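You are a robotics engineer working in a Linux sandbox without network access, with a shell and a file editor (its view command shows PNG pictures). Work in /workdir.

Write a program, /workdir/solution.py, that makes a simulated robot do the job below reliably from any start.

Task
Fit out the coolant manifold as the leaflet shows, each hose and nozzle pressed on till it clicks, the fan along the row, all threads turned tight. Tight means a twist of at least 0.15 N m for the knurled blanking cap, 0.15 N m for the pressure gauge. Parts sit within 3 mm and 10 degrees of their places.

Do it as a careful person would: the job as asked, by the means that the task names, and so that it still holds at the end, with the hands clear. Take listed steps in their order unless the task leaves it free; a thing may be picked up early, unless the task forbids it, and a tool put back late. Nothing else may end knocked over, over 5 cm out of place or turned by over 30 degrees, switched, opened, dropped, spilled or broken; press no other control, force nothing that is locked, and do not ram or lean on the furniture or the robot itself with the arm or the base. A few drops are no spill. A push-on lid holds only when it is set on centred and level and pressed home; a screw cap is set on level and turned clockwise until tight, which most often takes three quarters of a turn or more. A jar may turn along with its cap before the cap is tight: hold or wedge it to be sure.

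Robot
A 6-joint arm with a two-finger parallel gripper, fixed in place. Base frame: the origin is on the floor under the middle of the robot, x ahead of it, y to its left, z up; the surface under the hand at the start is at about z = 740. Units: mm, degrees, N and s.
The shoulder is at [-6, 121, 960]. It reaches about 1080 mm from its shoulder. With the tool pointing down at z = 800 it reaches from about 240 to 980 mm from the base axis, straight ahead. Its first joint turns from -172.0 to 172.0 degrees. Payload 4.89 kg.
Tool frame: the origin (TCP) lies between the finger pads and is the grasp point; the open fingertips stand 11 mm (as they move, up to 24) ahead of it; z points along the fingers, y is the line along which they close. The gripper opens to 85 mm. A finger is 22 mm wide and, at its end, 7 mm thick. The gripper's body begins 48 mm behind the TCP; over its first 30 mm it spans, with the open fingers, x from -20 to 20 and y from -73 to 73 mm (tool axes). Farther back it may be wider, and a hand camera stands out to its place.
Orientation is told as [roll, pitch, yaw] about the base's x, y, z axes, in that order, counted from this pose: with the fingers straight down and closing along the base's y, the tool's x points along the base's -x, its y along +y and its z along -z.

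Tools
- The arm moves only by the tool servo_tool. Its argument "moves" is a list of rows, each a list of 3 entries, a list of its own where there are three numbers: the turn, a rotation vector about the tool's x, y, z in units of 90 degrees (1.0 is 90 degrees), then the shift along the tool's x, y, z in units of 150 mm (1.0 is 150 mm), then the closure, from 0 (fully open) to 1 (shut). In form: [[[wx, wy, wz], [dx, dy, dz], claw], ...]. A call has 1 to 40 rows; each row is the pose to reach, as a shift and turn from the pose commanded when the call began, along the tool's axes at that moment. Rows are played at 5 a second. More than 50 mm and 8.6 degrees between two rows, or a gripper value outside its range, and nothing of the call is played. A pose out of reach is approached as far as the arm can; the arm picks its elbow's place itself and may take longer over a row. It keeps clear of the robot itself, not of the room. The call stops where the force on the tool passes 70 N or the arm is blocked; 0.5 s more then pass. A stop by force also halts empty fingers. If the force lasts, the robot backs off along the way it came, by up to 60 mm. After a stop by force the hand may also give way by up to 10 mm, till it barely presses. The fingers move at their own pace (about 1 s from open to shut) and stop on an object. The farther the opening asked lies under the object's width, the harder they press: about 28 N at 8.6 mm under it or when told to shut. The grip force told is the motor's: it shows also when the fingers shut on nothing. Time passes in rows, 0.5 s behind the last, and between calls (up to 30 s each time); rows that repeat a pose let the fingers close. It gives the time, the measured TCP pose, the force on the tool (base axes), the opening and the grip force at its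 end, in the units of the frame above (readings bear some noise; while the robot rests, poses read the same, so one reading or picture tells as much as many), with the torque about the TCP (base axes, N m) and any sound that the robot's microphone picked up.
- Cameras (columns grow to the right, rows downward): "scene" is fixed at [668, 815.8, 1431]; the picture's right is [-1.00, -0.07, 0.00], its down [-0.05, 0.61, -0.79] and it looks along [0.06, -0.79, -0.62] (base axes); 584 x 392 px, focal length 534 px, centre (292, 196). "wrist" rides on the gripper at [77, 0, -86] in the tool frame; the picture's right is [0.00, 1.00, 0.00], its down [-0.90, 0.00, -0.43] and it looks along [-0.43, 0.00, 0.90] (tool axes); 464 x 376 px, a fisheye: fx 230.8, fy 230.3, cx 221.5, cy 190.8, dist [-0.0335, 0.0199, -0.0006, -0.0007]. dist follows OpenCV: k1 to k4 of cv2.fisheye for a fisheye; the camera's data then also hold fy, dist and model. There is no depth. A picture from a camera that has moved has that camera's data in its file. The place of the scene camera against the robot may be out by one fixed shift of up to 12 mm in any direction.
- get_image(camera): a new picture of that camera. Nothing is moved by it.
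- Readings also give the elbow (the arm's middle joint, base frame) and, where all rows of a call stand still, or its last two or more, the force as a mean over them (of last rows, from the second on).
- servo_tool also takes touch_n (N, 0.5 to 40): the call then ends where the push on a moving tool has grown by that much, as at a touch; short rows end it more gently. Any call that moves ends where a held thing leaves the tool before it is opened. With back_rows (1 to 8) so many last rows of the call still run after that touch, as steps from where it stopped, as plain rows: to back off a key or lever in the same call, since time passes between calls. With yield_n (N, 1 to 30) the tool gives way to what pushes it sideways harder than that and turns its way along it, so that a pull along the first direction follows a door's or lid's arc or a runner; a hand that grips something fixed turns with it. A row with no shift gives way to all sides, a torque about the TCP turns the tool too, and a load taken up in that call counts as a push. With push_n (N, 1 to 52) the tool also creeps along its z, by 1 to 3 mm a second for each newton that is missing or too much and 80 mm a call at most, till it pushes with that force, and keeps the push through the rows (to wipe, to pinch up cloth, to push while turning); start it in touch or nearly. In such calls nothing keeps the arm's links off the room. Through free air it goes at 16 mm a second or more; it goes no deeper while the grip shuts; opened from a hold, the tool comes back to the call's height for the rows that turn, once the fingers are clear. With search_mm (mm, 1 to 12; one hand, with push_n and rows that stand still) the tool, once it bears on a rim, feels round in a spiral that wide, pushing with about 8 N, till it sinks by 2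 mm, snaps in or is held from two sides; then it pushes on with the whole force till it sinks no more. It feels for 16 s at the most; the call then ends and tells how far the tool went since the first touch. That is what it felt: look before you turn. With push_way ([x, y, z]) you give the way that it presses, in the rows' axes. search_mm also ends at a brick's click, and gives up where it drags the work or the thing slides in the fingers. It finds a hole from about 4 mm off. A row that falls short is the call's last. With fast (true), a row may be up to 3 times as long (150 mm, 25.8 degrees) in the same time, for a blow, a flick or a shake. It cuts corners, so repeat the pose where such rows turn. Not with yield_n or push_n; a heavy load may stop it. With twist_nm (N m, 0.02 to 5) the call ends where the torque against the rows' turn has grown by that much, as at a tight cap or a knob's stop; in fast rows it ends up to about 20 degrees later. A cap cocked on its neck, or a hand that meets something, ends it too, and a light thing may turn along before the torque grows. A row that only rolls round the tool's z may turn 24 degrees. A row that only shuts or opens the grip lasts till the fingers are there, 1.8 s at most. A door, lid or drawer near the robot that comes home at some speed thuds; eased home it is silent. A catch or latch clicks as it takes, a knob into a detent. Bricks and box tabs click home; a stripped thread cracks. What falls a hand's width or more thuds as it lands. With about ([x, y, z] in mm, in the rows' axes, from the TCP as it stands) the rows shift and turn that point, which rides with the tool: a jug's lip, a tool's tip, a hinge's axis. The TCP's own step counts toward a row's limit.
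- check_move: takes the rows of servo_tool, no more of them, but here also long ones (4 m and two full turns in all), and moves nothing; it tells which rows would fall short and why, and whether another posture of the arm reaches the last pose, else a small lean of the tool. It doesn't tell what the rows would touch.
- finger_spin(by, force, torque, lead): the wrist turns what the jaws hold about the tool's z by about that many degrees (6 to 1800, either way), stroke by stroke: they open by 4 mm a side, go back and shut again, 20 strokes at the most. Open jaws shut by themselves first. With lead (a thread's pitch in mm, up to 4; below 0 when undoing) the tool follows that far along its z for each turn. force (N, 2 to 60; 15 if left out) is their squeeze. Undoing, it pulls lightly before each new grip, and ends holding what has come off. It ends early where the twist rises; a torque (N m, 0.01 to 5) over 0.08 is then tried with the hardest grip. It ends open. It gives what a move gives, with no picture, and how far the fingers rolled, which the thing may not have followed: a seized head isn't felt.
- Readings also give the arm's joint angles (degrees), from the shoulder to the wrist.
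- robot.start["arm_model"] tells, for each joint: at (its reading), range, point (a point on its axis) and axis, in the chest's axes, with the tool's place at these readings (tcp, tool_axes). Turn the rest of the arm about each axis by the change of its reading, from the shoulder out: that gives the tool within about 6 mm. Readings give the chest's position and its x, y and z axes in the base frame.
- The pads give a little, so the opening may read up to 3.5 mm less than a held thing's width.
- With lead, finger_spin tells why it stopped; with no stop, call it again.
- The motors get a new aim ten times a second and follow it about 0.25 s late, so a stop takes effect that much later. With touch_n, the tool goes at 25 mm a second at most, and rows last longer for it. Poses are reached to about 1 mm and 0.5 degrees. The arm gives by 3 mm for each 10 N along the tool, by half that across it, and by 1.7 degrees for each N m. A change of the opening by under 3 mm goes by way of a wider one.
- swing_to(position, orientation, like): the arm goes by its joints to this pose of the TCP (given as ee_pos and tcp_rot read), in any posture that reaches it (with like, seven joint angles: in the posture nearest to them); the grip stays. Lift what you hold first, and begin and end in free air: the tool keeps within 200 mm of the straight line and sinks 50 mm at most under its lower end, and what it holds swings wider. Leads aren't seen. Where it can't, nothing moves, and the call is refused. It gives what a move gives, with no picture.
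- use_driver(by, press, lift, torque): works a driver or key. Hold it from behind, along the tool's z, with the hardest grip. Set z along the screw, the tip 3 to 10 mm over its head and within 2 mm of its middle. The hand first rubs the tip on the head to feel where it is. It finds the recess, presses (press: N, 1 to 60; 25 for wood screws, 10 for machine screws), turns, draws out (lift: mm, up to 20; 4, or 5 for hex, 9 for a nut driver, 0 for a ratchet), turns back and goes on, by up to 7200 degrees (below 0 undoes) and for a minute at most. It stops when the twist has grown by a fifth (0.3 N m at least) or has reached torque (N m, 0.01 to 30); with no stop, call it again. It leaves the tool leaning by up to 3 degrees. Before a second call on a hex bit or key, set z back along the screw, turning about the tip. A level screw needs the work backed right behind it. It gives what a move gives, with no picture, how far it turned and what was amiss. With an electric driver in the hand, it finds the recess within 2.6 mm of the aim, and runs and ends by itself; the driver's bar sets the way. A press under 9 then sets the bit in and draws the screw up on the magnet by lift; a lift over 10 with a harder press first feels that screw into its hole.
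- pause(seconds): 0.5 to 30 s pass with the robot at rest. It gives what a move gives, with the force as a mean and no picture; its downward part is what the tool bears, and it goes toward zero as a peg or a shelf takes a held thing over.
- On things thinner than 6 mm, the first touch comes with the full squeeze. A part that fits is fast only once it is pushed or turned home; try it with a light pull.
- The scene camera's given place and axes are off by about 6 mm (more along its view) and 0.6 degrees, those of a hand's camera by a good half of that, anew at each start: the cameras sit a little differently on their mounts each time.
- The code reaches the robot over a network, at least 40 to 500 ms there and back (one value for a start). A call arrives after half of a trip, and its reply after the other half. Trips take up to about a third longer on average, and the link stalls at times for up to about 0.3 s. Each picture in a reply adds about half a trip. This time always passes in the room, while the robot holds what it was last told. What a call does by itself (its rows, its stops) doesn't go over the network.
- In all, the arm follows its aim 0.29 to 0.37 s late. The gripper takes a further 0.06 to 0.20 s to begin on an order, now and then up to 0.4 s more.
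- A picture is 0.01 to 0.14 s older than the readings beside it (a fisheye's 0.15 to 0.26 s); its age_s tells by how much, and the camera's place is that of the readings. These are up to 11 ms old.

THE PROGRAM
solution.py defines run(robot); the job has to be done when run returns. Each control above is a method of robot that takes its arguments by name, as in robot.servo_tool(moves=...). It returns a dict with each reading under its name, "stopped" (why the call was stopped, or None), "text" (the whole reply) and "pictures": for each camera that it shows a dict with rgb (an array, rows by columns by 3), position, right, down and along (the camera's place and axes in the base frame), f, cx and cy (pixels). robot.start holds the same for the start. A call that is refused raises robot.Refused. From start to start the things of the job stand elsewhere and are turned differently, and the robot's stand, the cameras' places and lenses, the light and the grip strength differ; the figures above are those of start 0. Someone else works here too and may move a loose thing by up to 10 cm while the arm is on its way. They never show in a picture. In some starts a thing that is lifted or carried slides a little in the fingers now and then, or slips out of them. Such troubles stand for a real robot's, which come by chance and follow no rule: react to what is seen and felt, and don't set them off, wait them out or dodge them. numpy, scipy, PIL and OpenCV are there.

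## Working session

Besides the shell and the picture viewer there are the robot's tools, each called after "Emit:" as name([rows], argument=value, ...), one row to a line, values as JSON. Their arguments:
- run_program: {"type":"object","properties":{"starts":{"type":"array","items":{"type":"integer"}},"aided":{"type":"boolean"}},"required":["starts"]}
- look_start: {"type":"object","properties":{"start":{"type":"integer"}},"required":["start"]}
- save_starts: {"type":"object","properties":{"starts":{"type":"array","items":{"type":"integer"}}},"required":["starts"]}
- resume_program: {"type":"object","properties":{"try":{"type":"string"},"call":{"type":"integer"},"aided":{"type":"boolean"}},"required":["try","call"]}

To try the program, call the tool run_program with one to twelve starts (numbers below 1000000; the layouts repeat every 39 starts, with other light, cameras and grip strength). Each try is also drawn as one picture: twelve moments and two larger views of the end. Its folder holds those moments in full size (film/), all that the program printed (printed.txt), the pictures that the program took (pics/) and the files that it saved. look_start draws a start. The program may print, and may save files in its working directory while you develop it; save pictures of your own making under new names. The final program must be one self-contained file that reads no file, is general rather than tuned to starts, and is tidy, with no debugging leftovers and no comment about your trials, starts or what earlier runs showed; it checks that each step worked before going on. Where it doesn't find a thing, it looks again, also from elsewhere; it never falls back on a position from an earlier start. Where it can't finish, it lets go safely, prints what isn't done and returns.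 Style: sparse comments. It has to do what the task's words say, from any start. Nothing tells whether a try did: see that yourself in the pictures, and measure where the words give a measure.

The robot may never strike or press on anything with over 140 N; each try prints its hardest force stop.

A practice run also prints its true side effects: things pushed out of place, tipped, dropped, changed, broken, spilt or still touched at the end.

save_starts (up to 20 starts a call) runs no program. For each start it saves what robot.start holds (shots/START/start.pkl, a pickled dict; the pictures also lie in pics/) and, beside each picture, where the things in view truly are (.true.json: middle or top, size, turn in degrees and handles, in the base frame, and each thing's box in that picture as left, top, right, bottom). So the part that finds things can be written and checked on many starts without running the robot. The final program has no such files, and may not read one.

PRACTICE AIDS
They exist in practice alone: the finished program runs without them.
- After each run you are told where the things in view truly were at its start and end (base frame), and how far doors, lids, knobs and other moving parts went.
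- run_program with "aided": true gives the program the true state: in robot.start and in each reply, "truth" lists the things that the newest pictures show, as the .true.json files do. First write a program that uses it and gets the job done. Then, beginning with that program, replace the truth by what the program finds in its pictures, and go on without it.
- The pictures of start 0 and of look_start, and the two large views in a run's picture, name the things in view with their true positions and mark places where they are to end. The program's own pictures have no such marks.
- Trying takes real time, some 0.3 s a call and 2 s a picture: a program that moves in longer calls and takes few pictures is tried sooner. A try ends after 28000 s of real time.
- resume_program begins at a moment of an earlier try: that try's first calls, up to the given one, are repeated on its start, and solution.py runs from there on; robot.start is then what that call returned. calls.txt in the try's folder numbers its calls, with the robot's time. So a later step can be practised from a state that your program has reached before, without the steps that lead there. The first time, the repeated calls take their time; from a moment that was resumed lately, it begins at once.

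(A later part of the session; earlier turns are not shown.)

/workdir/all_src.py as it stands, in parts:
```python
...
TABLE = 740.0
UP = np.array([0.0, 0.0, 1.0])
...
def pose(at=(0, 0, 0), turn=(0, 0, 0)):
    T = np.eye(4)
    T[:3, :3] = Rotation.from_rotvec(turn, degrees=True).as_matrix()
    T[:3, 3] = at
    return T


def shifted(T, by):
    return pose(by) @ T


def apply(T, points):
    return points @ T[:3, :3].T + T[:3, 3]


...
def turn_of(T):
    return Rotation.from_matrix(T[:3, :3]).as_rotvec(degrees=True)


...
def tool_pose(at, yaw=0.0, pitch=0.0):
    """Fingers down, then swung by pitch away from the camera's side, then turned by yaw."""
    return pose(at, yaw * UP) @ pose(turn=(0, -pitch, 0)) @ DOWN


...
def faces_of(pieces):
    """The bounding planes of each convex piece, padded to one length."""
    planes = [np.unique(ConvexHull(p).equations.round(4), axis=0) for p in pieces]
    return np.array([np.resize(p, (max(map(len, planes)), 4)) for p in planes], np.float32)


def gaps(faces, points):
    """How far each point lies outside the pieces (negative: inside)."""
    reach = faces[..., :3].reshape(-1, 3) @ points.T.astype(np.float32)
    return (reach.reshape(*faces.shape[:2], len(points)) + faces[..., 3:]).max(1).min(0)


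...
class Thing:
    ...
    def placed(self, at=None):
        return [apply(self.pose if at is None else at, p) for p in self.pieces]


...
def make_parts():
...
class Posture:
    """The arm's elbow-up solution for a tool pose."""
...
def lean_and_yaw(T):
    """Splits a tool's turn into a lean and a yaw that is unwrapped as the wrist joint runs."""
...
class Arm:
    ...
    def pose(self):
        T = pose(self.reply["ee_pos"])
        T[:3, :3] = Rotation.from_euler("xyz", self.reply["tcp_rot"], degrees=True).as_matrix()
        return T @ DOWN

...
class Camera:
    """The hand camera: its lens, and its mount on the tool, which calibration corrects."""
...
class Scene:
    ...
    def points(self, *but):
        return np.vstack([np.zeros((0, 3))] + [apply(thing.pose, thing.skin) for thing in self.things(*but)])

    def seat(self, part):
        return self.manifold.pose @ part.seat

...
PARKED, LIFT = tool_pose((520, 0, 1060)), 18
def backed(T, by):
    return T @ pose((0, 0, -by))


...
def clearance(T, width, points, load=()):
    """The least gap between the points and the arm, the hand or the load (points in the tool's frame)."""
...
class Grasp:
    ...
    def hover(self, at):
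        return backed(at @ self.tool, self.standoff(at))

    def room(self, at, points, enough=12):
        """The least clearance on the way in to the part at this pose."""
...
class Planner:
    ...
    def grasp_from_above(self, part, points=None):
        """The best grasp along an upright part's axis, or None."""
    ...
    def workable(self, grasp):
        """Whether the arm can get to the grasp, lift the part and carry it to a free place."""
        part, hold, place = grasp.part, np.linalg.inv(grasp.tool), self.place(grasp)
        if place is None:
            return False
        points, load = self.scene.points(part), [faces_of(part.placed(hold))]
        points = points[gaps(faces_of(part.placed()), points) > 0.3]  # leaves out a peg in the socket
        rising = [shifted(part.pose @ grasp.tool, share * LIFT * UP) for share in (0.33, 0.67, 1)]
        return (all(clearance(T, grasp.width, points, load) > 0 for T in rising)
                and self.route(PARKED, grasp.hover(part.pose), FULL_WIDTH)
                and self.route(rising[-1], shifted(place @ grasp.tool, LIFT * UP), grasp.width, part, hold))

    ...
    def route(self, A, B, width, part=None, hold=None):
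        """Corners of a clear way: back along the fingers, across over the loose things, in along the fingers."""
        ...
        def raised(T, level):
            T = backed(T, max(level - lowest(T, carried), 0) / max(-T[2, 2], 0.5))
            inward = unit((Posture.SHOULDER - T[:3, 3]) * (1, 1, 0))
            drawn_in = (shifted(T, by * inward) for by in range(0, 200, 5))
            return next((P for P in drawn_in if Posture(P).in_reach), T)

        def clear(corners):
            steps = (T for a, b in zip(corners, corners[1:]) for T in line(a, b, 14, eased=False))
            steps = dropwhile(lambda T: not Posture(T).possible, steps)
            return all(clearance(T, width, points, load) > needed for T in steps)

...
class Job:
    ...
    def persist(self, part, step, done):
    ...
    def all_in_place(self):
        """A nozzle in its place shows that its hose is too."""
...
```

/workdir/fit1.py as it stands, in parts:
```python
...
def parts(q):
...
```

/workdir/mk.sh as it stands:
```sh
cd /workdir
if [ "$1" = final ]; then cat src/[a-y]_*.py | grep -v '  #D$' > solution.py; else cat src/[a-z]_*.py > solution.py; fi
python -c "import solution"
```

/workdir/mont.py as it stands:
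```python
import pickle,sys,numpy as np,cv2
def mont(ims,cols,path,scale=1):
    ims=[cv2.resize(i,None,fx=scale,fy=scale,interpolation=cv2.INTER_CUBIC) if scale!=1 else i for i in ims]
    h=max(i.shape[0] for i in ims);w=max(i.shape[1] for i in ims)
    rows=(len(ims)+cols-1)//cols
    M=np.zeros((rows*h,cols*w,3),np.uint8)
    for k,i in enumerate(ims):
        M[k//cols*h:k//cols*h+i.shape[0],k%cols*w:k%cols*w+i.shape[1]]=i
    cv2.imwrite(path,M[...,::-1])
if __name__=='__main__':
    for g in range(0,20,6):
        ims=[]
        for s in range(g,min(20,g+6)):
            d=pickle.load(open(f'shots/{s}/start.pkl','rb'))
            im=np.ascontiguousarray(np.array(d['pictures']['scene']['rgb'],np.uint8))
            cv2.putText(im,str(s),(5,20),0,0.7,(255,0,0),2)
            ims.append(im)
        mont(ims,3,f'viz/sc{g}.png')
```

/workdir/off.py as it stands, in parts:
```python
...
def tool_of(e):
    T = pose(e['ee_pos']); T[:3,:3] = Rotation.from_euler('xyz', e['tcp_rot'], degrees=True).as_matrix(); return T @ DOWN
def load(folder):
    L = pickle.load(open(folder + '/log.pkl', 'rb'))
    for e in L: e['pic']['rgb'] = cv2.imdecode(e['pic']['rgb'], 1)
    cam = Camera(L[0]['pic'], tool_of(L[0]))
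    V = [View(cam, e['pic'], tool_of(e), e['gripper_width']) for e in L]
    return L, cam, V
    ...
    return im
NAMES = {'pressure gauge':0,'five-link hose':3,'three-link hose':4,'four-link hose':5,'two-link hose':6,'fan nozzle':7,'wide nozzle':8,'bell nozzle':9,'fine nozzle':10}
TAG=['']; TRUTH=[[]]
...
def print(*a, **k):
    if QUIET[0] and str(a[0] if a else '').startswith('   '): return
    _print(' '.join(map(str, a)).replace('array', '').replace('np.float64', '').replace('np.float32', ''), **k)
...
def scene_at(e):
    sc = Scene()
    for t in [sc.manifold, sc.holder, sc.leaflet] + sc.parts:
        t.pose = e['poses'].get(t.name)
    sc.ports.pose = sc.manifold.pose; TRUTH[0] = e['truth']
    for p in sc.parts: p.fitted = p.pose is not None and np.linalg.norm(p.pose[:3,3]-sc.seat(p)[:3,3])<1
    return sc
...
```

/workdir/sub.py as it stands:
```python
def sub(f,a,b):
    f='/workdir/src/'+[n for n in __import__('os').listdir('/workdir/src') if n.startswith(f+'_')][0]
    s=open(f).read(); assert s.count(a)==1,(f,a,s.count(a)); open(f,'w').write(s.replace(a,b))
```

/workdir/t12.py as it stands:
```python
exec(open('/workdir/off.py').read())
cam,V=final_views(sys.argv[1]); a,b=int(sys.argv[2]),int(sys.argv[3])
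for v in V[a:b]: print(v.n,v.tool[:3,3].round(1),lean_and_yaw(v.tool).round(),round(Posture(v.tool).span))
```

```bash
cd /workdir && cat > t13.py <<'EOF'
exec(open('/workdir/off.py').read())
LAY=pickle.load(open('layouts.pkl','rb'))
for s,f in ((13,'021_start13'),(28,'015_start28'),(17,'021_start17'),(29,'018_start29')):
    L=pickle.load(open(f'runs/{f}/log.pkl','rb')); e=[e for e in L if e.get('poses') and len(e['poses'])>12][0]
    print(s,[(k,e['poses'][k][:3,3].round(),turn_of(e['poses'][k]).round(),LAY[s][k][:3,3].round(),turn_of(LAY[s][k]).round()) for k in ('manifold','leaflet','hose holder','three-link hose')])
print([(k,v[:3,3].round()) for k,v in LAY[34].items()])
EOF
python t13.py; tail -n 4 /tmp/a.txt /tmp/b.txt | cut -c1-200
```

```text
13 [('manifold', ([790., 110., 740.]), ([ 0.,  0., -0.]), ([790., 110., 740.]), ([0., 0., 0.])), ('leaflet', ([1050.,   58.,  740.]), ([ 0.,  0., -6.]), ([1040.,   58.,  740.]), ([ 0.,  0., -4.])), ('hose holder', ([820., 377., 740.]), ([ 0.,  0., 24.]), ([819., 379., 740.]), ([  0.,   0., -66.])), ('three-link hose', ([854.,  56., 740.]), ([ 0.,  0., 25.]), ([854.,  56., 740.]), ([  0.,   0., -36.]))]
28 [('manifold', ([790.,  60., 740.]), ([0., 0., 0.]), ([790.,  60., 740.]), ([0., 0., 0.])), ('leaflet', ([1017.,  223.,  740.]), ([  0.,   0., -16.]), ([1020.,  208.,  740.]), ([  0.,   0., -14.])), ('hose holder', ([812., 297., 740.]), ([ 0.,  0., -2.]), ([813., 296., 740.]), ([ -0.,  -0., -92.])), ('three-link hose', ([806., 182., 752.]), ([-20.,  88.,  20.]), ([820., 222., 752.]), ([ 50.,  80., -50.]))]
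17 [('manifold', ([840.,  10., 740.]), ([ 0.,  0., -0.]), ([840.,  10., 740.]), ([0., 0., 0.])), ('leaflet', ([1137.,  -26.,  740.]), ([0., 0., 0.]), ([1165.,    0.,  740.]), ([ 0.,  0., -3.])), ('hose holder', ([884., 267., 740.]), ([ 0.,  0., 86.]), ([885., 267., 740.]), ([ -0.,  -0., -94.])), ('three-link hose', ([673., -17., 740.]), ([ 0.,  0., 13.]), ([673., -17., 740.]), ([ 0.,  0., 43.]))]
==> /tmp/a.txt <==
32 25 s seat room 10.0 ['r:fan t15 w23 r12']
34 107 s seat room 10.1 ['STUCK left blanking cap[752. -56. 740.]', 'r:three-link t15 w23 r12', 'STUCK wide nozzle[773.  27. 740.]', 'r:fine t15 w23 r12', 'STUCK left blanking cap[752. -56. 740.]', 'S
36 28 s seat room 10.0 ['r:pressure t35 w40 r12', 'r:wide t15 w24 r12', 'r:bell t15 w32 r12', 'r:fine t25 w23 r4']
38 17 s seat room 8.9 []

==> /tmp/b.txt <==
23 26 s seat room 8.9 ['r:pressure t15 w40 r12', 'r:four-link t25 w23 r12', 'r:fan t25 w23 r12']
25 31 s seat room 10.0 ['r:five-link t15 w23 r12', 'r:three-link t15 w23 r12']
27 19 s seat room 8.9 []
29 36 s seat room 10.0 ['r:two-link t0 w21 r4', 'r:two-link t45 w23 r12', 'r:wide t15 w24 r12', 'way', 'r:four-link t0 w23 r12']Traceback (most recent call last):
  File "/workdir/t13.py", line 4, in <module>
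    L=pickle.load(open(f'runs/{f}/log.pkl','rb')); e=[e for e in L if e.get('poses') and len(e['poses'])>12][0]
                  ~~~~^^^^^^^^^^^^^^^^^^^^^^^^^^
FileNotFoundError: [Errno 2] No such file or directory: 'runs/018_start29/log.pkl'
```

View /workdir/shots/34/pics/000_scene.png

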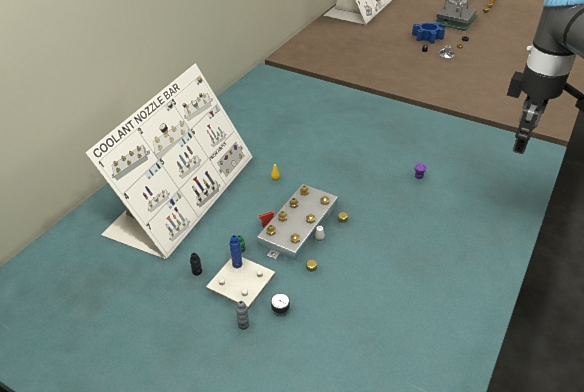

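```bash
cd /workdir && cat > ed.py <<'EOF'
from sub import sub
sub('e','''        points = points[gaps(faces_of(part.placed()), points) > 0.3]  # leaves out a peg in the socket
        rising = [shifted(part.pose @ grasp.tool, share * LIFT * UP) for share in (0.33, 0.67, 1)]
        return (all(clearance(T, grasp.width, points, load) > 0 for T in rising)
''','''        rising = [shifted(part.pose @ grasp.tool, share * LIFT * UP) for share in (0, 0.33, 0.67, 1)]
        rooms = [clearance(T, grasp.width, points, load) for T in rising]
        return (min(rooms) > min(rooms[0], 0) - 1.5
''')
import pickle, numpy as np
exec(open('/workdir/off.py').read())
LAY=pickle.load(open('layouts.pkl','rb')); LAY[30]['manifold']=pose((790,-90,TABLE)); LAY[31]['manifold']=pose((790,10,TABLE)); LAY[34]['manifold']=pose((840,10,TABLE))
for s,n in ((21,'four-link hose'),(28,'three-link hose'),(29,'two-link hose')):
    p={p.name:p for p in make_parts()}[n]; T=LAY[s][n]; m=pose(apply(T,p.middle)); LAY[s][n]=m@pose(turn=(0,0,90))@np.linalg.inv(m)@T; print(LAY[s][n][:3,3])
pickle.dump(LAY,open('layouts.pkl','wb'))
EOF
python ed.py; cat > t13.py <<'EOF'
exec(open('/workdir/off.py').read())
LAY=pickle.load(open('layouts.pkl','rb')); st=pickle.load(open('shots/0/start.pkl','rb')); cam=Camera(st['pictures']['wrist'],tool_of(st))
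for s in (0,17):
    sc=scene_at(dict(poses=LAY[s],truth=None)); pl=Planner(sc,cam)
    for p in sc.parts[:-1]: p.pose=sc.seat(p); p.fitted=True
    p=sc.parts[-1]; g=pl.grasp_from_above(p); H=g.hover(p.pose); pts=sc.points()
    A=tool_pose(shifted(sc.manifold.pose,(-10,0,215))[:3,3],120,0)
    print(s,p.pose[:3,3],H[:3,3].round(),lean_and_yaw(H).round(),Posture(H).span,[round(clearance(backed(H,d),85,pts),1) for d in range(0,200,15)],g.room(p.pose,sc.points(p)),bool(pl.route(A,H,85)),[round(Posture(backed(H,d)).span) for d in range(0,200,15)])
EOF
python t13.py
```

```text
[880.02762184 332.20534642 751.7       ]
[806.03362865 181.8476219  751.7       ]
[711.82075257  64.33143544 751.7       ]
0 [ 915. -102.  740.] [ 915. -102.  833.] [ 0. -0. 45.] 759.2581399494596 [(14.2), (12.8), (10.1), (15.2), (25.6), (26.4), (40.4), (55.4), (66.3), (75.5), (84.7), (264.8), (279.2), -inf] 12 False [759, 762, 764, 767, 771, 774, 778, 782, 786, 791, 796, 801, 806, 812]
17 [ 956. -159.  740.] [ 956. -159.  833.] [ 0. -0. 44.] 808.2324474858642 [(36.9), -inf, -inf, -inf, -inf, -inf, -inf, -inf, -inf, -inf, -inf, -inf, -inf, -inf] 12 False [808, 810, 813, 816, 819, 822, 826, 830, 834, 838, 843, 847, 853, 858]
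```

```bash
cd /workdir && cat > ed.py <<'EOF'
from sub import sub
sub('e','''        needed = min([20] + [clearance(T, width, points, load) - 2 for T in (A, B) if Posture(T).possible])
''','''        ends = [clearance(T, width, points, load) - 2 for T in (A, B) if Posture(T).possible]
''')
sub('e','''        def clear(corners):
''','''        def clear(corners, needed):
''')
sub('e','''        for detour in (False, True):
            for level in np.arange(floor, 1060, 25):
                a, b = raised(A, level), raised(B, level)
                via = tool_pose((560, (a[1, 3] + b[1, 3]) / 2, max(a[2, 3], b[2, 3])))
                corners = [A, a, via, b, B] if detour else [A, a, b, B]
                if clear(corners):
                    return corners
        return None
''','''        margins = sorted({min([wanted, *ends]) for wanted in (20, 9, 4)}, reverse=True)
        for needed, detour, level in product(margins, (False, True), np.arange(floor, 1060, 25)):
            a, b = raised(A, level), raised(B, level)
            via = tool_pose((560, (a[1, 3] + b[1, 3]) / 2, max(a[2, 3], b[2, 3])))
            corners = [A, a, via, b, B] if detour else [A, a, b, B]
            if clear(corners, needed):
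                return corners
        return None
''')
EOF
python ed.py; python t13.py | cut -c1-200; export OMP_NUM_THREADS=1; (python -u t14.py 3 1.5 0.15 'range(0,39,2)' > /tmp/a.txt 2>&1 &); python -u t14.py 4 1.5 0.15 'range(1,39,2)' > /tmp/b.txt 2>&1; sleep 25; sort -n /tmp/a.txt /tmp/b.txt | cut -c1-260
```

```text
0 [ 915. -102.  740.] [ 915. -102.  833.] [ 0. -0. 45.] 759.2581399494596 [(14.2), (12.8), (10.1), (15.2), (25.6), (26.4), (40.4), (55.4), (66.3), (75.5), (84.7), (264.8), (279.2), -inf] 12 True [759,
17 [ 956. -159.  740.] [ 956. -159.  833.] [ 0. -0. 44.] 808.2324474858642 [(36.9), -inf, -inf, -inf, -inf, -inf, -inf, -inf, -inf, -inf, -inf, -inf, -inf, -inf] 12 True [808, 810, 813, 816, 819, 822,
0 25 s seat room 8.9 ['r:fan t15 w23 r12', 'r:bell t15 w32 r12']
1 16 s seat room 8.9 []
2 23 s seat room 10.1 ['r:fan t0 w23 r9']
3 23 s seat room 8.9 ['r:five-link t15 w23 r12']
4 21 s seat room 10.0 ['r:right t15 w24 r12']
5 18 s seat room 10.0 []
6 28 s seat room 8.9 ['r:left t15 w24 r12', 'r:three-link t15 w23 r12']
7 18 s seat room 8.9 []
8 22 s seat room 8.9 ['r:fan t15 w23 r12']
9 23 s seat room 10.0 ['r:fan t0 w24 r11']
10 26 s seat room 10.0 ['r:left t0 w24 r6', 'r:five-link t15 w23 r12']
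11 19 s seat room 10.1 []
12 16 s seat room 10.1 []
13 19 s seat room 8.9 ['r:fine t15 w23 r6']
14 27 s seat room 8.9 ['r:right t15 w24 r12', 'r:two-link t15 w23 r12']
15 17 s seat room 8.9 []
16 24 s seat room 10.0 []
17 28 s seat room 8.9 ['r:right t0 w24 r5', 'r:fan t0 w24 r12', 'r:wide t15 w24 r12']
18 25 s seat room 10.1 ['r:pressure t15 w40 r12']
19 27 s seat room 8.9 ['r:fan t15 w23 r12']
20 25 s seat room 10.0 ['r:left t45 w24 r12', 'r:fan t15 w23 r12']
21 29 s seat room 8.9 ['r:four-link t0 w23 r12', 'r:four-link t45 w23 r12', 'r:wide t15 w24 r12', 'r:fine t15 w23 r12']
22 24 s seat room 8.9 ['r:fan t25 w23 r12']
23 43 s seat room 8.9 ['r:pressure t15 w40 r12', 'r:four-link t25 w23 r12', 'r:fan t25 w23 r12', 'r:wide t15 w24 r9']
24 23 s seat room 10.0 []
25 34 s seat room 10.0 ['r:five-link t15 w23 r12', 'r:three-link t15 w23 r12']
26 22 s seat room 8.9 []
27 19 s seat room 8.9 []
28 22 s seat room 8.9 ['r:three-link t30 w23 r4', 'r:three-link t45 w23 r12']
29 39 s seat room 10.0 ['r:two-link t15 w23 r10', 'r:two-link t45 w23 r12', 'r:wide t15 w24 r12', 'way', 'r:four-link t0 w23 r12']
30 50 s seat room 8.9 ['r:left t25 w24 r12', 'r:two-link t0 w21 r4', 'r:fine t15 w23 r12', 'way', 'r:four-link t0 w23 r12']
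31 33 s seat room 10.1 ['r:four-link t0 w22 r12']
32 32 s seat room 8.9 ['r:fan t15 w23 r12', 'r:fine t0 w23 r3']
33 37 s seat room 8.9 ['r:fan t25 w23 r12', 'r:wide t15 w24 r12', 'r:fine t0 w23 r12']
34 32 s seat room 10.1 ['r:three-link t15 w23 r12', 'r:fan t0 w30 r3', 'r:fine t15 w23 r12']
35 22 s seat room 10.0 ['r:pressure t15 w39 r12']
36 28 s seat room 10.0 ['r:pressure t35 w40 r12', 'r:wide t15 w24 r12', 'r:bell t15 w32 r12', 'r:fine t25 w23 r3']
37 27 s seat room 8.9 ['r:four-link t15 w23 r12', 'r:fine t15 w23 r7']
38 17 s seat room 8.9 []
```

```bash
cd /workdir && cat > ed.py <<'EOF'
from sub import sub
sub('f','''        for _ in range(3):
            for part in parts:
                print("==", part.name)  #D
                if not part.fitted and (part.base is None or part.base.fitted):
                    self.unsure += [part] if part.pose is None else []
                    self.persist(part, self.advance, lambda p: p.fitted)
            if self.all_in_place():
                return
''','''        for _ in range(3):
            if all(self.fit(part) for part in parts) and self.all_in_place():
                return

    def fit(self, part):
        print("==", part.name)  #D
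        if not part.fitted:
            self.unsure += [part] if part.pose is None else []
            self.persist(part, self.advance, lambda p: p.fitted)
        return part.fitted
''')
EOF
python ed.py; sh mk.sh final; export OMP_NUM_THREADS=1; (timeout 560 python -u mock.py 5 0.3 > /tmp/a.txt 2>&1 &); timeout 560 python -u t14.py 5 2 0.5 '[13,17,20,21,23,25,28,29,30,32,33,34,36,37]' > /tmp/b.txt 2>&1; cat /tmp/a.txt | cut -c1-1500; cat /tmp/b.txt | cut -c1-260
```

```text
restaging fan nozzle tilt 0 tool 0 w 30 to 0 / restaging bell nozzle tilt 0 tool 15 w 32 to 0 /   (dropped) [ 957. -160.  754.] 82 / the bell nozzle left the fingers / restaging wide nozzle tilt 0 tool 0 w 24 to 0 / restaging bell nozzle tilt 82 tool 8 w 32 to 82 /   (moved) bell nozzle / no longer in its place: bell nozzle /   (dropped) [782.  52. 778.] 90 / the left blanking cap left the fingers / restaging left blanking cap tilt 90 tool 45 w 24 to 0 /   (slid) / the right blanking cap jammed on its stud /   (moved) right blanking cap / no longer in its place: right blanking cap /   (slid) / the five-link hose stands crooked /   (moved) two-link hose /   COLLISION [820.  91. 813.] -2.5 /   COLLISION [820.  91. 813.] -2.5 /   COLLISION [820.  91. 814.] -2.5 /   COLLISION [820.  91. 814.] -2.5 /   COLLISION [820.  91. 815.] -2.5 /   COLLISION [820.  91. 815.] -3.3 /   COLLISION [820.  91. 821.] -2.5 / no longer in its place: two-link hose /   (moved) two-link hose / the two-link hose is not as it was /   (slid) /   (slid) / the two-link hose slid in the fingers /   (slid) /   (dropped) [785. -56. 788.] 0 / the two-link hose left the fingers /   (dropped) [760. -28. 788.] 0 / the two-link hose left the fingers /   (moved) two-link hose /   (slid) /   (slid) /   (moved) fine nozzle / no longer in its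 place: fine nozzle / The manifold is fitted out. / TRUE LEFT [] 530 99 / 
13 22 s seat room 8.9 ['r:three-link t0 w22 r9']
17 27 s seat room 8.9 ['r:right t0 w24 r5', 'r:fan t0 w24 r11', 'r:wide t15 w24 r12']
20 21 s seat room 10.0 ['r:left t45 w24 r12', 'r:fan t15 w23 r12']
21 25 s seat room 8.9 ['r:four-link t0 w23 r12', 'r:four-link t45 w23 r12', 'r:wide t15 w24 r12', 'r:fine t15 w23 r12']
23 30 s seat room 8.9 ['r:pressure t15 w40 r12', 'r:four-link t25 w23 r12', 'r:fan t25 w23 r12', 'r:wide t15 w20 r12']
25 27 s seat room 10.0 ['r:five-link t15 w23 r12', 'r:three-link t15 w23 r12']
28 19 s seat room 8.9 ['r:three-link t15 w23 r7', 'r:three-link t45 w23 r12']
29 31 s seat room 10.0 ['r:two-link t15 w23 r11', 'r:two-link t45 w23 r12', 'r:wide t15 w24 r12', 'way', 'r:four-link t0 w23 r11']
30 38 s seat room 8.9 ['r:left t25 w24 r12', 'r:two-link t0 w21 r3', 'r:fine t15 w23 r12', 'way', 'r:four-link t0 w23 r12']
32 28 s seat room 8.9 ['r:fan t15 w23 r12', 'r:fine t0 w23 r4', 'r:right t15 w24 r12']
33 28 s seat room 8.9 ['r:fan t25 w23 r12', 'r:wide t15 w24 r12', 'r:fine t0 w23 r12']
34 35 s seat room 10.0 ['r:three-link t15 w23 r12', 'r:fan t25 w29 r6', 'r:wide t0 w24 r5', 'r:fine t15 w23 r12', 'r:two-link t15 w23 r12']
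36 27 s seat room 10.0 ['r:pressure t35 w40 r12', 'r:wide t15 w24 r12', 'r:bell t15 w32 r12', 'r:fine t25 w23 r4']
37 25 s seat room 8.9 ['r:four-link t15 w23 r12', 'r:pressure t15 w40 r12']
```

Emit:
run_program(starts=[142,144,147,148,149,150])

```text
start 142: the program ran to its end; ended at 1101 s after 348 calls; force stops 0; side effects: none; picture: runs/024_start142/film.png
truly, at the start (base frame, mm): three-link hose middle [975.0, 128.0, 770.0], turned 78.0 degrees; wide nozzle middle [741.0, -37.0, 755.0], turned 29.0 degrees; five-link hose middle [921.0, 315.0, 798.0], turned -67.0 degrees; fan nozzle middle [969.0, -8.0, 760.0], turned -135.0 degrees; two-link hose middle [643.0, 66.0, 762.0], turned 59.0 degrees; fine nozzle middle [924.0, 50.0, 762.0], turned -172.0 degrees; four-link hose middle [744.0, 81.0, 778.0], turned -65.0 degrees; bell nozzle middle [945.0, -102.0, 756.0], turned -179.0 degrees; knurled blanking cap middle [755.0, -153.0, 747.0], turned -151.0 degrees; knurled blanking cap middle [812.0, -118.0, 747.0], turned 0.0 degrees; pressure gauge middle [713.0, 151.0, 754.0], turned -154.0 degrees
truly, at the end (base frame, mm): three-link hose middle [870.0, 141.0, 804.0], turned 71.0 degrees; wide nozzle middle [870.0, 141.0, 838.0], turned 75.0 degrees; five-link hose middle [870.0, 87.0, 820.0], turned -56.0 degrees; fan nozzle middle [870.0, 87.0, 874.0], turned -91.0 degrees; two-link hose middle [870.0, 33.0, 796.0], turned 73.0 degrees; fine nozzle middle [870.0, 33.0, 828.0], turned 94.0 degrees; four-link hose middle [870.0, -21.0, 812.0], turned 28.0 degrees; bell nozzle middle [870.0, -21.0, 855.0], turned -155.0 degrees; knurled blanking cap middle [808.0, -15.0, 782.0], turned -95.0 degrees; knurled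 blanking cap middle [808.0, 135.0, 782.0], turned 68.0 degrees; pressure gauge middle [808.0, 60.0, 789.0], turned -100.0 degrees
there is no clear way for the arm
there is no clear way for the arm
The manifold is fitted out.

start 144: the program ran to its end; ended at 1065 s after 334 calls; force stops 0; side effects: none; picture: runs/024_start144/film.png
truly, at the start (base frame, mm): three-link hose middle [878.0, 142.0, 770.0], turned 45.0 degrees; wide nozzle middle [688.0, -229.0, 755.0], turned -154.0 degrees; five-link hose middle [864.0, 267.0, 798.0], turned -59.0 degrees; fan nozzle middle [717.0, -371.0, 760.0], turned 98.0 degrees; two-link hose middle [607.0, 132.0, 762.0], turned -154.0 degrees; fine nozzle middle [745.0, -116.0, 762.0], turned 15.0 degrees; four-link hose middle [861.0, 72.0, 778.0], turned -49.0 degrees; bell nozzle middle [834.0, -172.0, 756.0], turned 130.0 degrees; knurled blanking cap middle [612.0, 73.0, 747.0], turned -19.0 degrees; knurled blanking cap middle [813.0, -267.0, 747.0], turned -150.0 degrees; pressure gauge middle [680.0, 140.0, 754.0], turned -96.0 degrees
truly, at the end (base frame, mm): three-link hose middle [820.0, 91.0, 804.0], turned 109.0 degrees; wide nozzle middle [820.0, 91.0, 838.0], turned -104.0 degrees; five-link hose middle [820.0, 37.0, 820.0], turned -27.0 degrees; fan nozzle middle [820.0, 37.0, 874.0], turned 90.0 degrees; two-link hose middle [820.0, -17.0, 796.0], turned -143.0 degrees; fine nozzle middle [820.0, -18.0, 829.0], turned 24.0 degrees; four-link hose middle [820.0, -71.0, 812.0], turned 62.0 degrees; bell nozzle middle [820.0, -71.0, 855.0], turned -170.0 degrees; knurled blanking cap middle [758.0, 85.0, 782.0], turned 16.0 degrees; knurled blanking cap middle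 [758.0, -65.0, 782.0], turned -133.0 degrees; pressure gauge middle [758.0, 10.0, 789.0], turned -72.0 degrees
the left blanking cap slid in the fingers
the five-link hose left the fingers
The manifold is fitted out.

start 147: the program ran to its end; ended at 1222 s after 331 calls; force stops 0; side effects: none; picture: runs/024_start147/film.png
truly, at the start (base frame, mm): three-link hose middle [873.0, -253.0, 770.0], turned -148.0 degrees; wide nozzle middle [798.0, -477.0, 755.0], turned -146.0 degrees; five-link hose middle [918.0, -9.0, 798.0], turned -57.0 degrees; fan nozzle middle [741.0, -500.0, 760.0], turned 80.0 degrees; two-link hose middle [750.0, -63.0, 762.0], turned 78.0 degrees; fine nozzle middle [857.0, -469.0, 762.0], turned -151.0 degrees; four-link hose middle [704.0, -91.0, 778.0], turned 120.0 degrees; bell nozzle middle [676.0, -249.0, 756.0], turned -144.0 degrees; knurled blanking cap middle [651.0, -316.0, 747.0], turned -123.0 degrees; knurled blanking cap middle [941.0, -479.0, 747.0], turned 125.0 degrees; pressure gauge middle [590.0, -155.0, 754.0], turned -30.0 degrees; hose holder middle [877.0, 0.0, 751.0], turned -57.0 degrees
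truly, at the end (base frame, mm): three-link hose middle [820.0, -109.0, 804.0], turned -86.0 degrees; wide nozzle middle [820.0, -109.0, 838.0], turned -95.0 degrees; five-link hose middle [820.0, -163.0, 820.0], turned -18.0 degrees; fan nozzle middle [820.0, -163.0, 874.0], turned 90.0 degrees; two-link hose middle [820.0, -217.0, 796.0], turned -110.0 degrees; fine nozzle middle [820.0, -218.0, 828.0], turned -121.0 degrees; four-link hose middle [820.0, -271.0, 812.0], turned 157.0 degrees; bell nozzle middle [820.0, -271.0, 855.0], turned -100.0 degrees; knurled blanking cap middle [758.0, -115.0, 782.0], turned -40.0 degrees; knurled blanking cap middle [758.0, -265.0, 782.0], turned 142.0 degrees; pressure gauge middle [758.0, -190.0, 789.0], turned 6.0 degrees
no longer in its place: four-link hose
The manifold is fitted out.

start 148: the program ran to its end; ended at 977 s after 286 calls; force stops 0; side effects: none; picture: runs/024_start148/film.png
truly, at the start (base frame, mm): three-link hose middle [706.0, 180.0, 770.0], turned 143.0 degrees; wide nozzle middle [783.0, -330.0, 755.0], turned -79.0 degrees; five-link hose middle [828.0, 71.0, 798.0], turned -93.0 degrees; fan nozzle middle [562.0, -138.0, 760.0], turned -61.0 degrees; two-link hose middle [947.0, -25.0, 762.0], turned 143.0 degrees; fine nozzle middle [778.0, -251.0, 762.0], turned -28.0 degrees; four-link hose middle [853.0, 27.0, 778.0], turned -120.0 degrees; bell nozzle middle [941.0, -163.0, 756.0], turned 1.0 degrees; knurled blanking cap middle [861.0, -237.0, 747.0], turned -144.0 degrees; knurled blanking cap middle [673.0, -19.0, 747.0], turned 146.0 degrees; pressure gauge middle [930.0, 42.0, 754.0], turned -171.0 degrees
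truly, at the end (base frame, mm): three-link hose middle [820.0, -9.0, 804.0], turned 131.0 degrees; wide nozzle middle [820.0, -9.0, 838.0], turned -13.0 degrees; five-link hose middle [820.0, -63.0, 820.0], turned -109.0 degrees; fan nozzle middle [820.0, -63.0, 874.0], turned -89.0 degrees; two-link hose middle [820.0, -117.0, 796.0], turned 161.0 degrees; fine nozzle middle [820.0, -117.0, 828.0], turned 20.0 degrees; four-link hose middle [820.0, -171.0, 812.0], turned -62.0 degrees; bell nozzle middle [820.0, -171.0, 855.0], turned 5.0 degrees; knurled blanking cap middle [758.0, -15.0, 782.0], turned -100.0 degrees; knurled blanking cap middle [758.0, -165.0, 782.0], turned 157.0 degrees; pressure gauge middle [758.0, -90.0, 789.0], turned -145.0 degrees; hose holder middle [799.0, 103.0, 751.0], turned -93.0 degrees
The manifold is fitted out.

start 149: the program ran to its end; ended at 1150 s after 357 calls; force stops 0; side effects: none; picture: runs/024_start149/film.png
truly, at the start (base frame, mm): three-link hose middle [605.0, 80.0, 770.0], turned -7.0 degrees; wide nozzle middle [635.0, -231.0, 755.0], turned -118.0 degrees; five-link hose middle [725.0, 174.0, 798.0], turned -96.0 degrees; fan nozzle middle [897.0, -385.0, 760.0], turned -55.0 degrees; two-link hose middle [679.0, 4.0, 762.0], turned 58.0 degrees; fine nozzle middle [856.0, -62.0, 762.0], turned 129.0 degrees; four-link hose middle [893.0, 79.0, 778.0], turned 38.0 degrees; bell nozzle middle [665.0, -54.0, 756.0], turned -90.0 degrees; knurled blanking cap middle [878.0, -297.0, 747.0], turned -103.0 degrees; knurled blanking cap middle [668.0, -177.0, 747.0], turned 117.0 degrees; pressure gauge middle [560.0, -26.0, 754.0], turned 80.0 degrees; hose holder middle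 [698.0, 207.0, 751.0], turned -96.0 degrees
truly, at the end (base frame, mm): three-link hose middle [820.0, 41.0, 804.0], turned 7.0 degrees; wide nozzle middle [820.0, 41.0, 838.0], turned -62.0 degrees; five-link hose middle [820.0, -13.0, 820.0], turned -81.0 degrees; fan nozzle middle [820.0, -14.0, 874.0], turned 91.0 degrees; two-link hose middle [820.0, -67.0, 796.0], turned 67.0 degrees; fine nozzle middle [820.0, -67.0, 828.0], turned -163.0 degrees; four-link hose middle [820.0, -121.0, 812.0], turned 44.0 degrees; bell nozzle middle [820.0, -121.0, 855.0], turned -69.0 degrees; knurled blanking cap middle [758.0, -115.0, 782.0], turned -94.0 degrees; knurled blanking cap middle [758.0, 35.0, 782.0], turned 157.0 degrees; pressure gauge middle [758.0, -40.0, 789.0], turned 126.0 degrees; hose holder middle [698.0, 207.0, 751.0], turned -96.0 degrees
the right blanking cap did not go on its stud
The manifold is fitted out.

start 150: the program ran to its end; ended at 1282 s after 363 calls; force stops 0; side effects: none; picture: runs/024_start150/film.png
truly, at the start (base frame, mm): three-link hose middle [674.0, 26.0, 770.0], turned 12.0 degrees; wide nozzle middle [967.0, -144.0, 755.0], turned 43.0 degrees; five-link hose middle [855.0, 143.0, 798.0], turned -124.0 degrees; fan nozzle middle [991.0, -221.0, 760.0], turned 78.0 degrees; two-link hose middle [836.0, 294.0, 762.0], turned -77.0 degrees; fine nozzle middle [856.0, -159.0, 762.0], turned 94.0 degrees; four-link hose middle [647.0, 148.0, 778.0], turned 96.0 degrees; bell nozzle middle [813.0, -216.0, 756.0], turned -32.0 degrees; knurled blanking cap middle [644.0, 124.0, 747.0], turned 18.0 degrees; knurled blanking cap middle [643.0, -82.0, 747.0], turned -146.0 degrees; pressure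 gauge middle [882.0, 29.0, 754.0], turned 126.0 degrees; hose holder middle [847.0, 184.0, 751.0], turned -124.0 degrees
truly, at the end (base frame, mm): three-link hose middle [820.0, 41.0, 804.0], turned 28.0 degrees; wide nozzle middle [820.0, 41.0, 838.0], turned 78.0 degrees; five-link hose middle [820.0, -13.0, 820.0], turned -99.0 degrees; fan nozzle middle [820.0, -13.0, 874.0], turned 90.0 degrees; two-link hose middle [820.0, -67.0, 796.0], turned -99.0 degrees; fine nozzle middle [820.0, -67.0, 828.0], turned 142.0 degrees; four-link hose middle [820.0, -121.0, 812.0], turned 93.0 degrees; bell nozzle middle [820.0, -121.0, 855.0], turned 81.0 degrees; knurled blanking cap middle [758.0, -115.0, 782.0], turned -5.0 degrees; knurled blanking cap middle [758.0, 35.0, 782.0], turned -136.0 degrees; pressure gauge middle [758.0, -40.0, 789.0], turned 174.0 degrees
the bell nozzle left the fingers
The manifold is fitted out.
```

Emit:
save_starts(starts=[142,149])

```text
shots/142: start.pkl, pics/000_scene.true.json, pics/000_wrist.true.json
shots/149: start.pkl, pics/000_scene.true.json, pics/000_wrist.true.json
```

```bash
cd /workdir && python t12.py runs/024_start142 9 200 | awk '{printf "%s | ", $0} NR%3==0{print ""}' | tr -s ' ' | cut -c1-200
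```

```text
24 [829.2 60.3 954.5] [ -0. -0. 120.] 700 | 27 [829.8 60.4 955.3] [ 0. -15. 0.] 634 | 30 [830.1 58.9 954.9] [ -0. 0. -120.] 702 | 
33 [907.8 292.3 895.7] [ 13. -8. -121.] 756 | 37 [918.6 310.2 808.3] [ 12. -8. -124.] 758 | 49 [674.6 370.2 924.2] [ -0. 0. -85.] 640 | 
51 [634.5 297.2 925.1] [ 0. -0. 25.] 571 | 54 [717.7 284.2 925. ] [ -0. 0. 135.] 640 | 58 [953. 122.2 850.9] [ 4. -14. -166.] 739 | 
62 [971.2 125.4 781.3] [ 5. -14. -160.] 752 | 74 [935.8 160.8 924.6] [ -0. 0. -42.] 808 | 76 [924. 119. 924.4] [0. 0. 7.] 790 | 
78 [947.9 83.8 924.4] [ 0. 0. 57.] 809 | 82 [960.3 109.8 850.5] [ 11. -10. -131.] 760 | 85 [972.4 123.8 781.3] [ 12. -9. -128.] 770 | 
96 [558.2 250.3 925.3] [ -0. 0. -90.] 488 | 99 [511.4 181.5 925.5] [ 0. -0. 19.] 422 | 101 [592.2 160.8 925.3] [ 0. 0. 130.] 487 | 
104 [712.8 151.2 815.5] [ 0. 0. 72.] 566 | 107 [711.5 152.1 775.3] [ 0. 0. 73.] 560 | 109 [711.4 152.1 775.5] [ 0. 0. 73.] 559 | 
113 [807.3 60.6 842.1] [ -0. 0. 121.] 651 | 125 [829.8 58.6 955.4] [ 0. 0. -120.] 702 | 127 [829.9 60.4 954.8] [ 0. -15. -0.] 634 | 
130 [828.5 59.5 955.5] [ -0. 0. 120.] 701 | 132 [ 810.7 -119. 802.9] [-0. -0. 42.] 654 | 135 [ 811.9 -117.9 767.6] [-0. 0. 34.] 652 | 
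137 [ 811.9 -117.9 767.6] [-0. 0. 34.] 652 | 141 [807.6 135.7 836.2] [-0. -0. 95.] 658 | 153 [829.7 58.3 954. ] [ -0. 0. -120.] 703 | 
155 [829.1 60.2 954.7] [ 0. -15. 0.] 633 | 157 [828.9 59.3 955.5] [ -0. -0. 120.] 701 | 160 [ 753.2 -153.1 803.6] [-0. -0. 39.] 603 | 
163 [ 754.2 -152.3 767.4] [-0. -0. 38.] 600 | 165 [ 754.5 -152.3 767.6] [-0. -0. 38.] 600 | 168 [806.9 -14.1 836.6] [ 0. -0. 81.] 646 | 
180 [830.2 59. 955.3] [ -0. 0. -120.] 703 | 182 [829.6 60.1 954.5] [ 0. -15. 0.] 634 | 184 [829.6 59.3 955.5] [ -0. 0. 120.] 703 | 
186 [680.3 319.1 881.3] [ 0. 0. 80.] 608 | 190 [679.8 321.2 795.8] [ 0. 0. 79.] 591 | 192 [679.7 321.2 795.9] [ 0. 0. 79.] 591 | 
195 [869.3 86.8 863.8] [ 0. 0. 89.] 719 | 204 [829.3 58.9 955.9] [ 0. 0. 120.] 702 | 207 [829.8 59.6 954.2] [ -0. -15. 0.] 633 | 
209 [830.3 59.3 954.5] [ -0. 0. -120.] 702 | 212 [558.8 199. 848.2] [-0. -0. 70.] 440 | 216 [560.7 200.6 779.4] [ 0. 0. 72.] 427 | 
218 [560.7 200.6 779.5] [ 0. 0. 72.] 427 | 221 [869.1 142.9 846.8] [ 0. 0. 66.] 722 | 232 [830.6 59.1 955.2] [ 0. 0. 120.] 703 | 
234 [830.1 59.3 954.6] [ -0. -15. -0.] 635 | 236 [831.5 59. 955.6] [ -0. 0. -120.] 705 | 239 [744.8 81.6 865.2] [ 0. 0. 19.] 596 | 
243 [743.1 81.1 779.5] [ 0. -0. 21.] 577 | 245 [743.1 81.1 779.5] [ 0. -0. 21.] 577 | 248 [868.6 -20.9 847.1] [ 0. 0. 114.] 710 | 
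257 [828.8 58.2 954.5] [ 0. -0. 120.] 700 | 260 [829. 59.6 954.2] [ 0. -15. 0.] 632 | 262 [830.1 57.8 955.1] [ -0. -0. -120.] 701 | 
265 [642.4 64.6 832.2] [ 0. -0. 51.] 484 | 269 [642.8 66.4 768.2] [-0. -0. 51.] 473 | 271 [642.8 66.5 768.2] [-0. -0. 51.] 473 | 
274 [868.4 34.1 836.2] [-0. -0. 65.] 707 | 285 [829.6 59.3 954.2] [ 0. 0. 120.] 701 | 287 [830.1 59.5 954.6] [ 0. -15. -0.] 634 | 
289 [831. 58.5 954.9] [ 0. 0. -120.] 704 | 292 [969.1 -8. 828. ] [ 0. 0. 46.] 808 | 296 [968.3 -8.5 766.3] [ 0. -0. 45.] 799 | 
298 [968.3 -8.4 766.2] [ 0. -0. 45.] 799 | 302 [868.4 86.1 915. ] [ 1. -0. 89.] 729 | 311 [829. 59.7 955. ] [ -0. -0. 120.] 700 | 
313 [827.6 60. 955.7] [ -0. -15. 0.] 631 | 315 [830.8 59.6 955.2] [ -0. -0. -120.] 702 | 318 [738.4 -37.3 819.7] [ 0. -0. 42.] 575 | 
322 [739.9 -36.3 765.5] [ 0. 0. 46.] 570 | 324 [740.2 -36.1 765.5] [ 0. 0. 46.] 570 | 327 [870.1 142. 882.5] [ 0. -0. 93.] 730 | 
336 [827.4 59.1 955.4] [ -0. -0. 120.] 699 | 338 [829.4 60.7 955.5] [ -0. -15. -0.] 634 | 340 [828.6 58.7 954.4] [ -0. -0. -120.] 700 | 
344 [ 942.2 -101.7 821.1] [ 0. 0. 51.] 785 | 347 [ 943.1 -101.3 780.5] [ 0. 0. 49.] 782 | 349 [ 943.2 -101.3 780.7] [ 0. 0. 49.] 782 | 
352 [868.1 -21.2 912. ] [-0. 0. 72.] 726 | 361 [828.9 59.4 956.3] [ 0. 0. 120.] 702 | 363 [829.2 60.6 957. ] [ 0. -15. 0.] 634 | 
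365 [830.1 59.5 956.1] [ -0. 0. -120.] 704 | 368 [927. 51.1 833.1] [0. 0. 8.] 768 | 372 [928.2 50.4 766.7] [ 0. -0. 7.] 760 | 
374 [928.2 50.4 766.6] [ 0. -0. 7.] 760 | 377 [869.7 28.5 865.9] [ -0. -0. -86.] 713 | 386 [830.6 58.9 955.4] [ -0. 0. -120.] 704 | 
388 [829.6 59.2 955.3] [ 0. -15. -0.] 635 | 390 [829.7 59.1 955.1] [ 0. 0. 120.] 703 | 
```

```bash
cd /workdir && python t12.py runs/024_start149 9 60 | awk '{printf "%s | ", $0} NR%3==0{print ""}' | tr -s ' ' | cut -c1-200; grep -h -B4 "did not go on" runs/*/trace.txt | cut -c1-220 | tail -30; grep -h "push_n': 6" runs/021*/trace.txt | awk '{print $6,$7,$8,$9}' | tr '\n' ' '
```

```text
25 [778.1 -40.6 956.3] [ -0. -0. 120.] 652 | 28 [779.9 -40.4 955.7] [ 0. -15. -0.] 584 | 31 [780.9 -42.4 955.3] [ -0. -0. -120.] 653 | 
35 [ 890.1 -369. 828.9] [-14. -5. 110.] 761 | 40 [ 894.9 -381.4 768.4] [-14. -5. 110.] 767 | 51 [ 753.9 -403.6 919.5] [-0. -0. 85.] 720 | 
54 [ 721.3 -339.7 920.1] [ -0. -0. -25.] 662 | 56 [ 792.3 -331.2 919.2] [ 0. -0. -135.] 719 | 59 [859.4 -64. 831.4] [ -0. -0. -174.] 699 | 
62 [858.5 -63.2 765.5] [ -0. -0. -175.] 691 | 73 [ 632.6 -334.3 920.9] [ -0. -0. -141.] 584 | 76 [ 563.1 -336.9 919.8] [ 0. -0. -31.] 530 | 
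78 [ 588.6 -402.3 919.2] [-0. 0. 79.] 586 | 81 [558.5 -26.1 813.4] [ 0. 0. 40.] 394 | 84 [559.6 -26. 774.6] [-0. 0. 39.] 387 | 
86 [559.7 -26. 774.7] [-0. 0. 39.] 387 | 90 [756.7 -41.7 843.9] [-0. -0. 79.] 598 | 103 [780.1 -41.5 955.6] [ -0. -0. -120.] 652 | 
105 [780.9 -40.1 955.6] [ -0. -15. 0.] 586 | 108 [779. -41.8 953.8] [ -0. -0. 120.] 651 | 110 [ 668.3 -175.5 802.7] [-0. -0. 36.] 526 | 
113 [ 667.4 -177.1 766.4] [-0. 0. 30.] 521 | 115 [ 667.4 -177.1 766.5] [-0. 0. 30.] 521 | 119 [756.5 32.5 835.3] [-0. -0. 77.] 595 | 
131 [781.7 -41.2 953.2] [ -0. -0. -120.] 653 | 133 [781. -41.2 956. ] [ 0. -15. 0.] 587 | 135 [779.4 -40.5 954.7] [ -0. -0. 120.] 652 | 
138 [ 879.8 -298.4 803.9] [ 0. 0. 26.] 768 | 142 [ 877.5 -297.2 767.4] [ 0. -0. 23.] 760 | 144 [ 877.5 -297.1 767.4] [ 0. -0. 23.] 760 | 
147 [ 757.2 -116.2 833.8] [ 0. -0. 58.] 604 | 160 [ 562.1 -162.8 920.3] [-0. -0. 98.] 457 | 162 [ 516.8 -110.5 920.5] [ 0. -0. -12.] 404 | 
165 [582.5 -86. 919. ] [ -0. -0. -122.] 458 | 167 [ 559.3 -120.9 803.1] [ 0. 0. 34.] 406 | 170 [ 559.2 -119.5 767.5] [ 0. 0. 43.] 400 | 
172 [ 559.2 -119.5 767.6] [ 0. 0. 43.] 400 | 175 [ 755.3 -115.5 835.4] [ 0. 0. 52.] 606 | 188 [779.8 -41.4 953.4] [ -0. -0. -120.] 651 | 
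190 [779.7 -40.3 955.5] [ -0. -15. -0.] 585 | 192 [778.3 -41.1 953.9] [ -0. 0. 120.] 651 | 194 [725. 174.1 893.1] [-0. 0. 64.] 601 | 
199 [723.3 173.9 806.8] [-0. 0. 66.] 581 | 201 [723.3 174. 807. ] [-0. 0. 66.] 581 | 204 [820. -13.5 863.3] [-0. 1. 81.] 667 | 
213 [777.7 -41.1 954.4] [ -0. -0. 120.] 650 | 216 [780.4 -40.5 954.2] [ 0. -15. 0.] 585 | 218 [781.2 -42.1 953.6] [ -0. -0. -120.] 653 | 
221 [604.1 79.2 848.1] [-0. -0. 57.] 452 | 224 [603.6 78.9 778.8] [-0. 0. 59.] 437 | 226 [603.6 78.9 778.9] [-0. 0. 59.] 437 | 
--
   slide pressure gauge px 1.6 fit 0.93 foot [ 1.6 -0.  -2.9] turn -0.2 err (([ 0. ,  1.1, -0.2]), 0)
  .205 t644 servo_ 7 {'touch_n': 6} [808.9, 11.9, 822.9] [0.0, -0.2, 78.6] F[0.2, 0.5, -1.1] Tz0.0 w39.5 g24.9 
  .206 t646 servo_ 16 {'touch_n': 3} [808.9, 12.2, 816.2] [0.0, -0.1, 78.6] F[-0.4, -0.8, -0.8] Tz0.03 w39.5 g25.4 stopped in row 7: the force on the tool changed by as much as was asked; the commanded pose now lies on t
  .207 t647 servo_ 3 {'push_n': 6} [808.6, 11.8, 815.6] [0.0, 0.0, 78.6] F[-1.63, -1.54, 3.29] Tz0.0 w39.5 g25.4 
the pressure gauge did not go on its stud
--
   slide pressure gauge px 1.6 fit 0.94 foot [ 3.8 -0.  -5.1] turn 1.1 err (([-0.3,  1.1,  0.6]), 0)
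  .76 t240 servo_ 8 {'touch_n': 6} [756.8, 61.1, 826.5] [-0.3, -0.8, 81.1] F[-0.1, -0.4, -0.7] Tz-0.02 w40.1 g40.4 
  .77 t242 servo_ 16 {'touch_n': 3} [756.9, 61.0, 820.7] [-0.3, -0.8, 81.1] F[0.2, 0.1, 0.2] Tz0.01 w40.1 g40.2 stopped in row 6: the force on the tool changed by as much as was asked; the commanded pose now lies on the 
  .78 t243 servo_ 3 {'push_n': 6} [757.5, 61.4, 820.7] [-0.3, -0.8, 81.1] F[-1.72, 0.0, 5.12] Tz0.01 w40.1 g39.4 
the pressure gauge did not go on its stud
--
   slide pressure gauge px 1.7 fit 0.95 foot [ 2.6  0.  -4. ] turn 0.4 err (([ 0.5,  1.2, -0.7]), 0)
  .104 t309 servo_ 9 {'touch_n': 6} [756.6, 61.8, 822.9] [0.0, -0.1, 81.1] F[0.3, 0.5, -0.2] Tz0.03 w40.2 g39.9 
  .105 t311 servo_ 16 {'touch_n': 3} [758.0, 61.1, 813.6] [-0.1, 0.0, 81.1] F[4.9, -1.4, -6.1] Tz-0.02 w40.2 g40.0 stopped in row 7: the force on the tool changed by as much as was asked; the commanded pose now lies on t
  .106 t313 servo_ 3 {'push_n': 6} [757.8, 61.4, 813.5] [-0.1, 0.0, 81.1] F[1.32, -2.37, 2.09] Tz0.05 w40.2 g39.4 
the pressure gauge did not go on its stud
--
   slide pressure gauge px 1.6 fit 0.90 foot [ 2.9 -0.  -4.2] turn 0.6 err (([0.4, 0.5, 0.3]), 0)
  .131 t374 servo_ 8 {'touch_n': 6} [758.3, 63.6, 819.5] [0.4, 0.2, 80.1] F[0.3, -1.2, -1.2] Tz0.02 w39.4 g40.7 
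  .132 t376 servo_ 16 {'touch_n': 3} [758.3, 63.6, 816.6] [0.4, 0.3, 80.1] F[0.1, 0.3, -0.1] Tz0.01 w39.4 g40.9 stopped in row 5: the force on the tool changed by as much as was asked; the commanded pose now lies on the 
  .133 t378 servo_ 3 {'push_n': 6} [758.4, 63.6, 816.5] [0.3, 0.3, 80.1] F[-0.93, 0.08, 4.62] Tz0.02 w39.4 g40.7 
the pressure gauge did not go on its stud
--
   slide pressure gauge px 1.7 fit 0.94 foot [ 1.8  0.  -3.3] turn -0.3 err (([-0. ,  1.3, -0.9]), 0)
  .158 t440 servo_ 7 {'touch_n': 6} [757.6, 61.5, 823.4] [0.2, 0.1, 80.9] F[-0.1, 0.0, 0.2] Tz0.01 w39.1 g39.7 
  .159 t443 servo_ 16 {'touch_n': 3} [758.5, 61.1, 816.2] [0.2, 0.2, 80.9] F[-0.2, 0.4, -0.1] Tz0.01 w39.1 g39.3 stopped in row 7: the force on the tool changed by as much as was asked; the commanded pose now lies on the
  .160 t444 servo_ 3 {'push_n': 6} [758.3, 60.4, 814.0] [0.3, 0.2, 80.9] F[-1.95, -1.38, 2.95] Tz0.01 w39.1 g39.2 
the pressure gauge did not go on its stud
6} [758.3, 110.3, 814.9] 6} [757.9, 184.5, 806.6] 6} [757.7, 34.2, 807.1] 6} [807.8, -90.1, 814.9] 6} [808.1, -14.4, 807.2] 6} [808.1, -164.9, 807.3] 6} [758.0, -89.8, 814.6] 6} [758.0, -14.6, 806.4] 6} [758.2, -164.8, 805.7] 6} [758.2, -89.6, 815.4] 6} [758.0, -15.0, 806.9] 6} [758.1, -164.8, 806.5] 6} [807.5, 9.5, 813.2] 6} [808.0, 85.5, 807.0] 6} [808.2, -63.8, 807.7] 6} [757.9, 110.2, 815.3] 6} [757.6, 184.6, 807.0] 6} [758.1, 34.8, 806.6] 
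```

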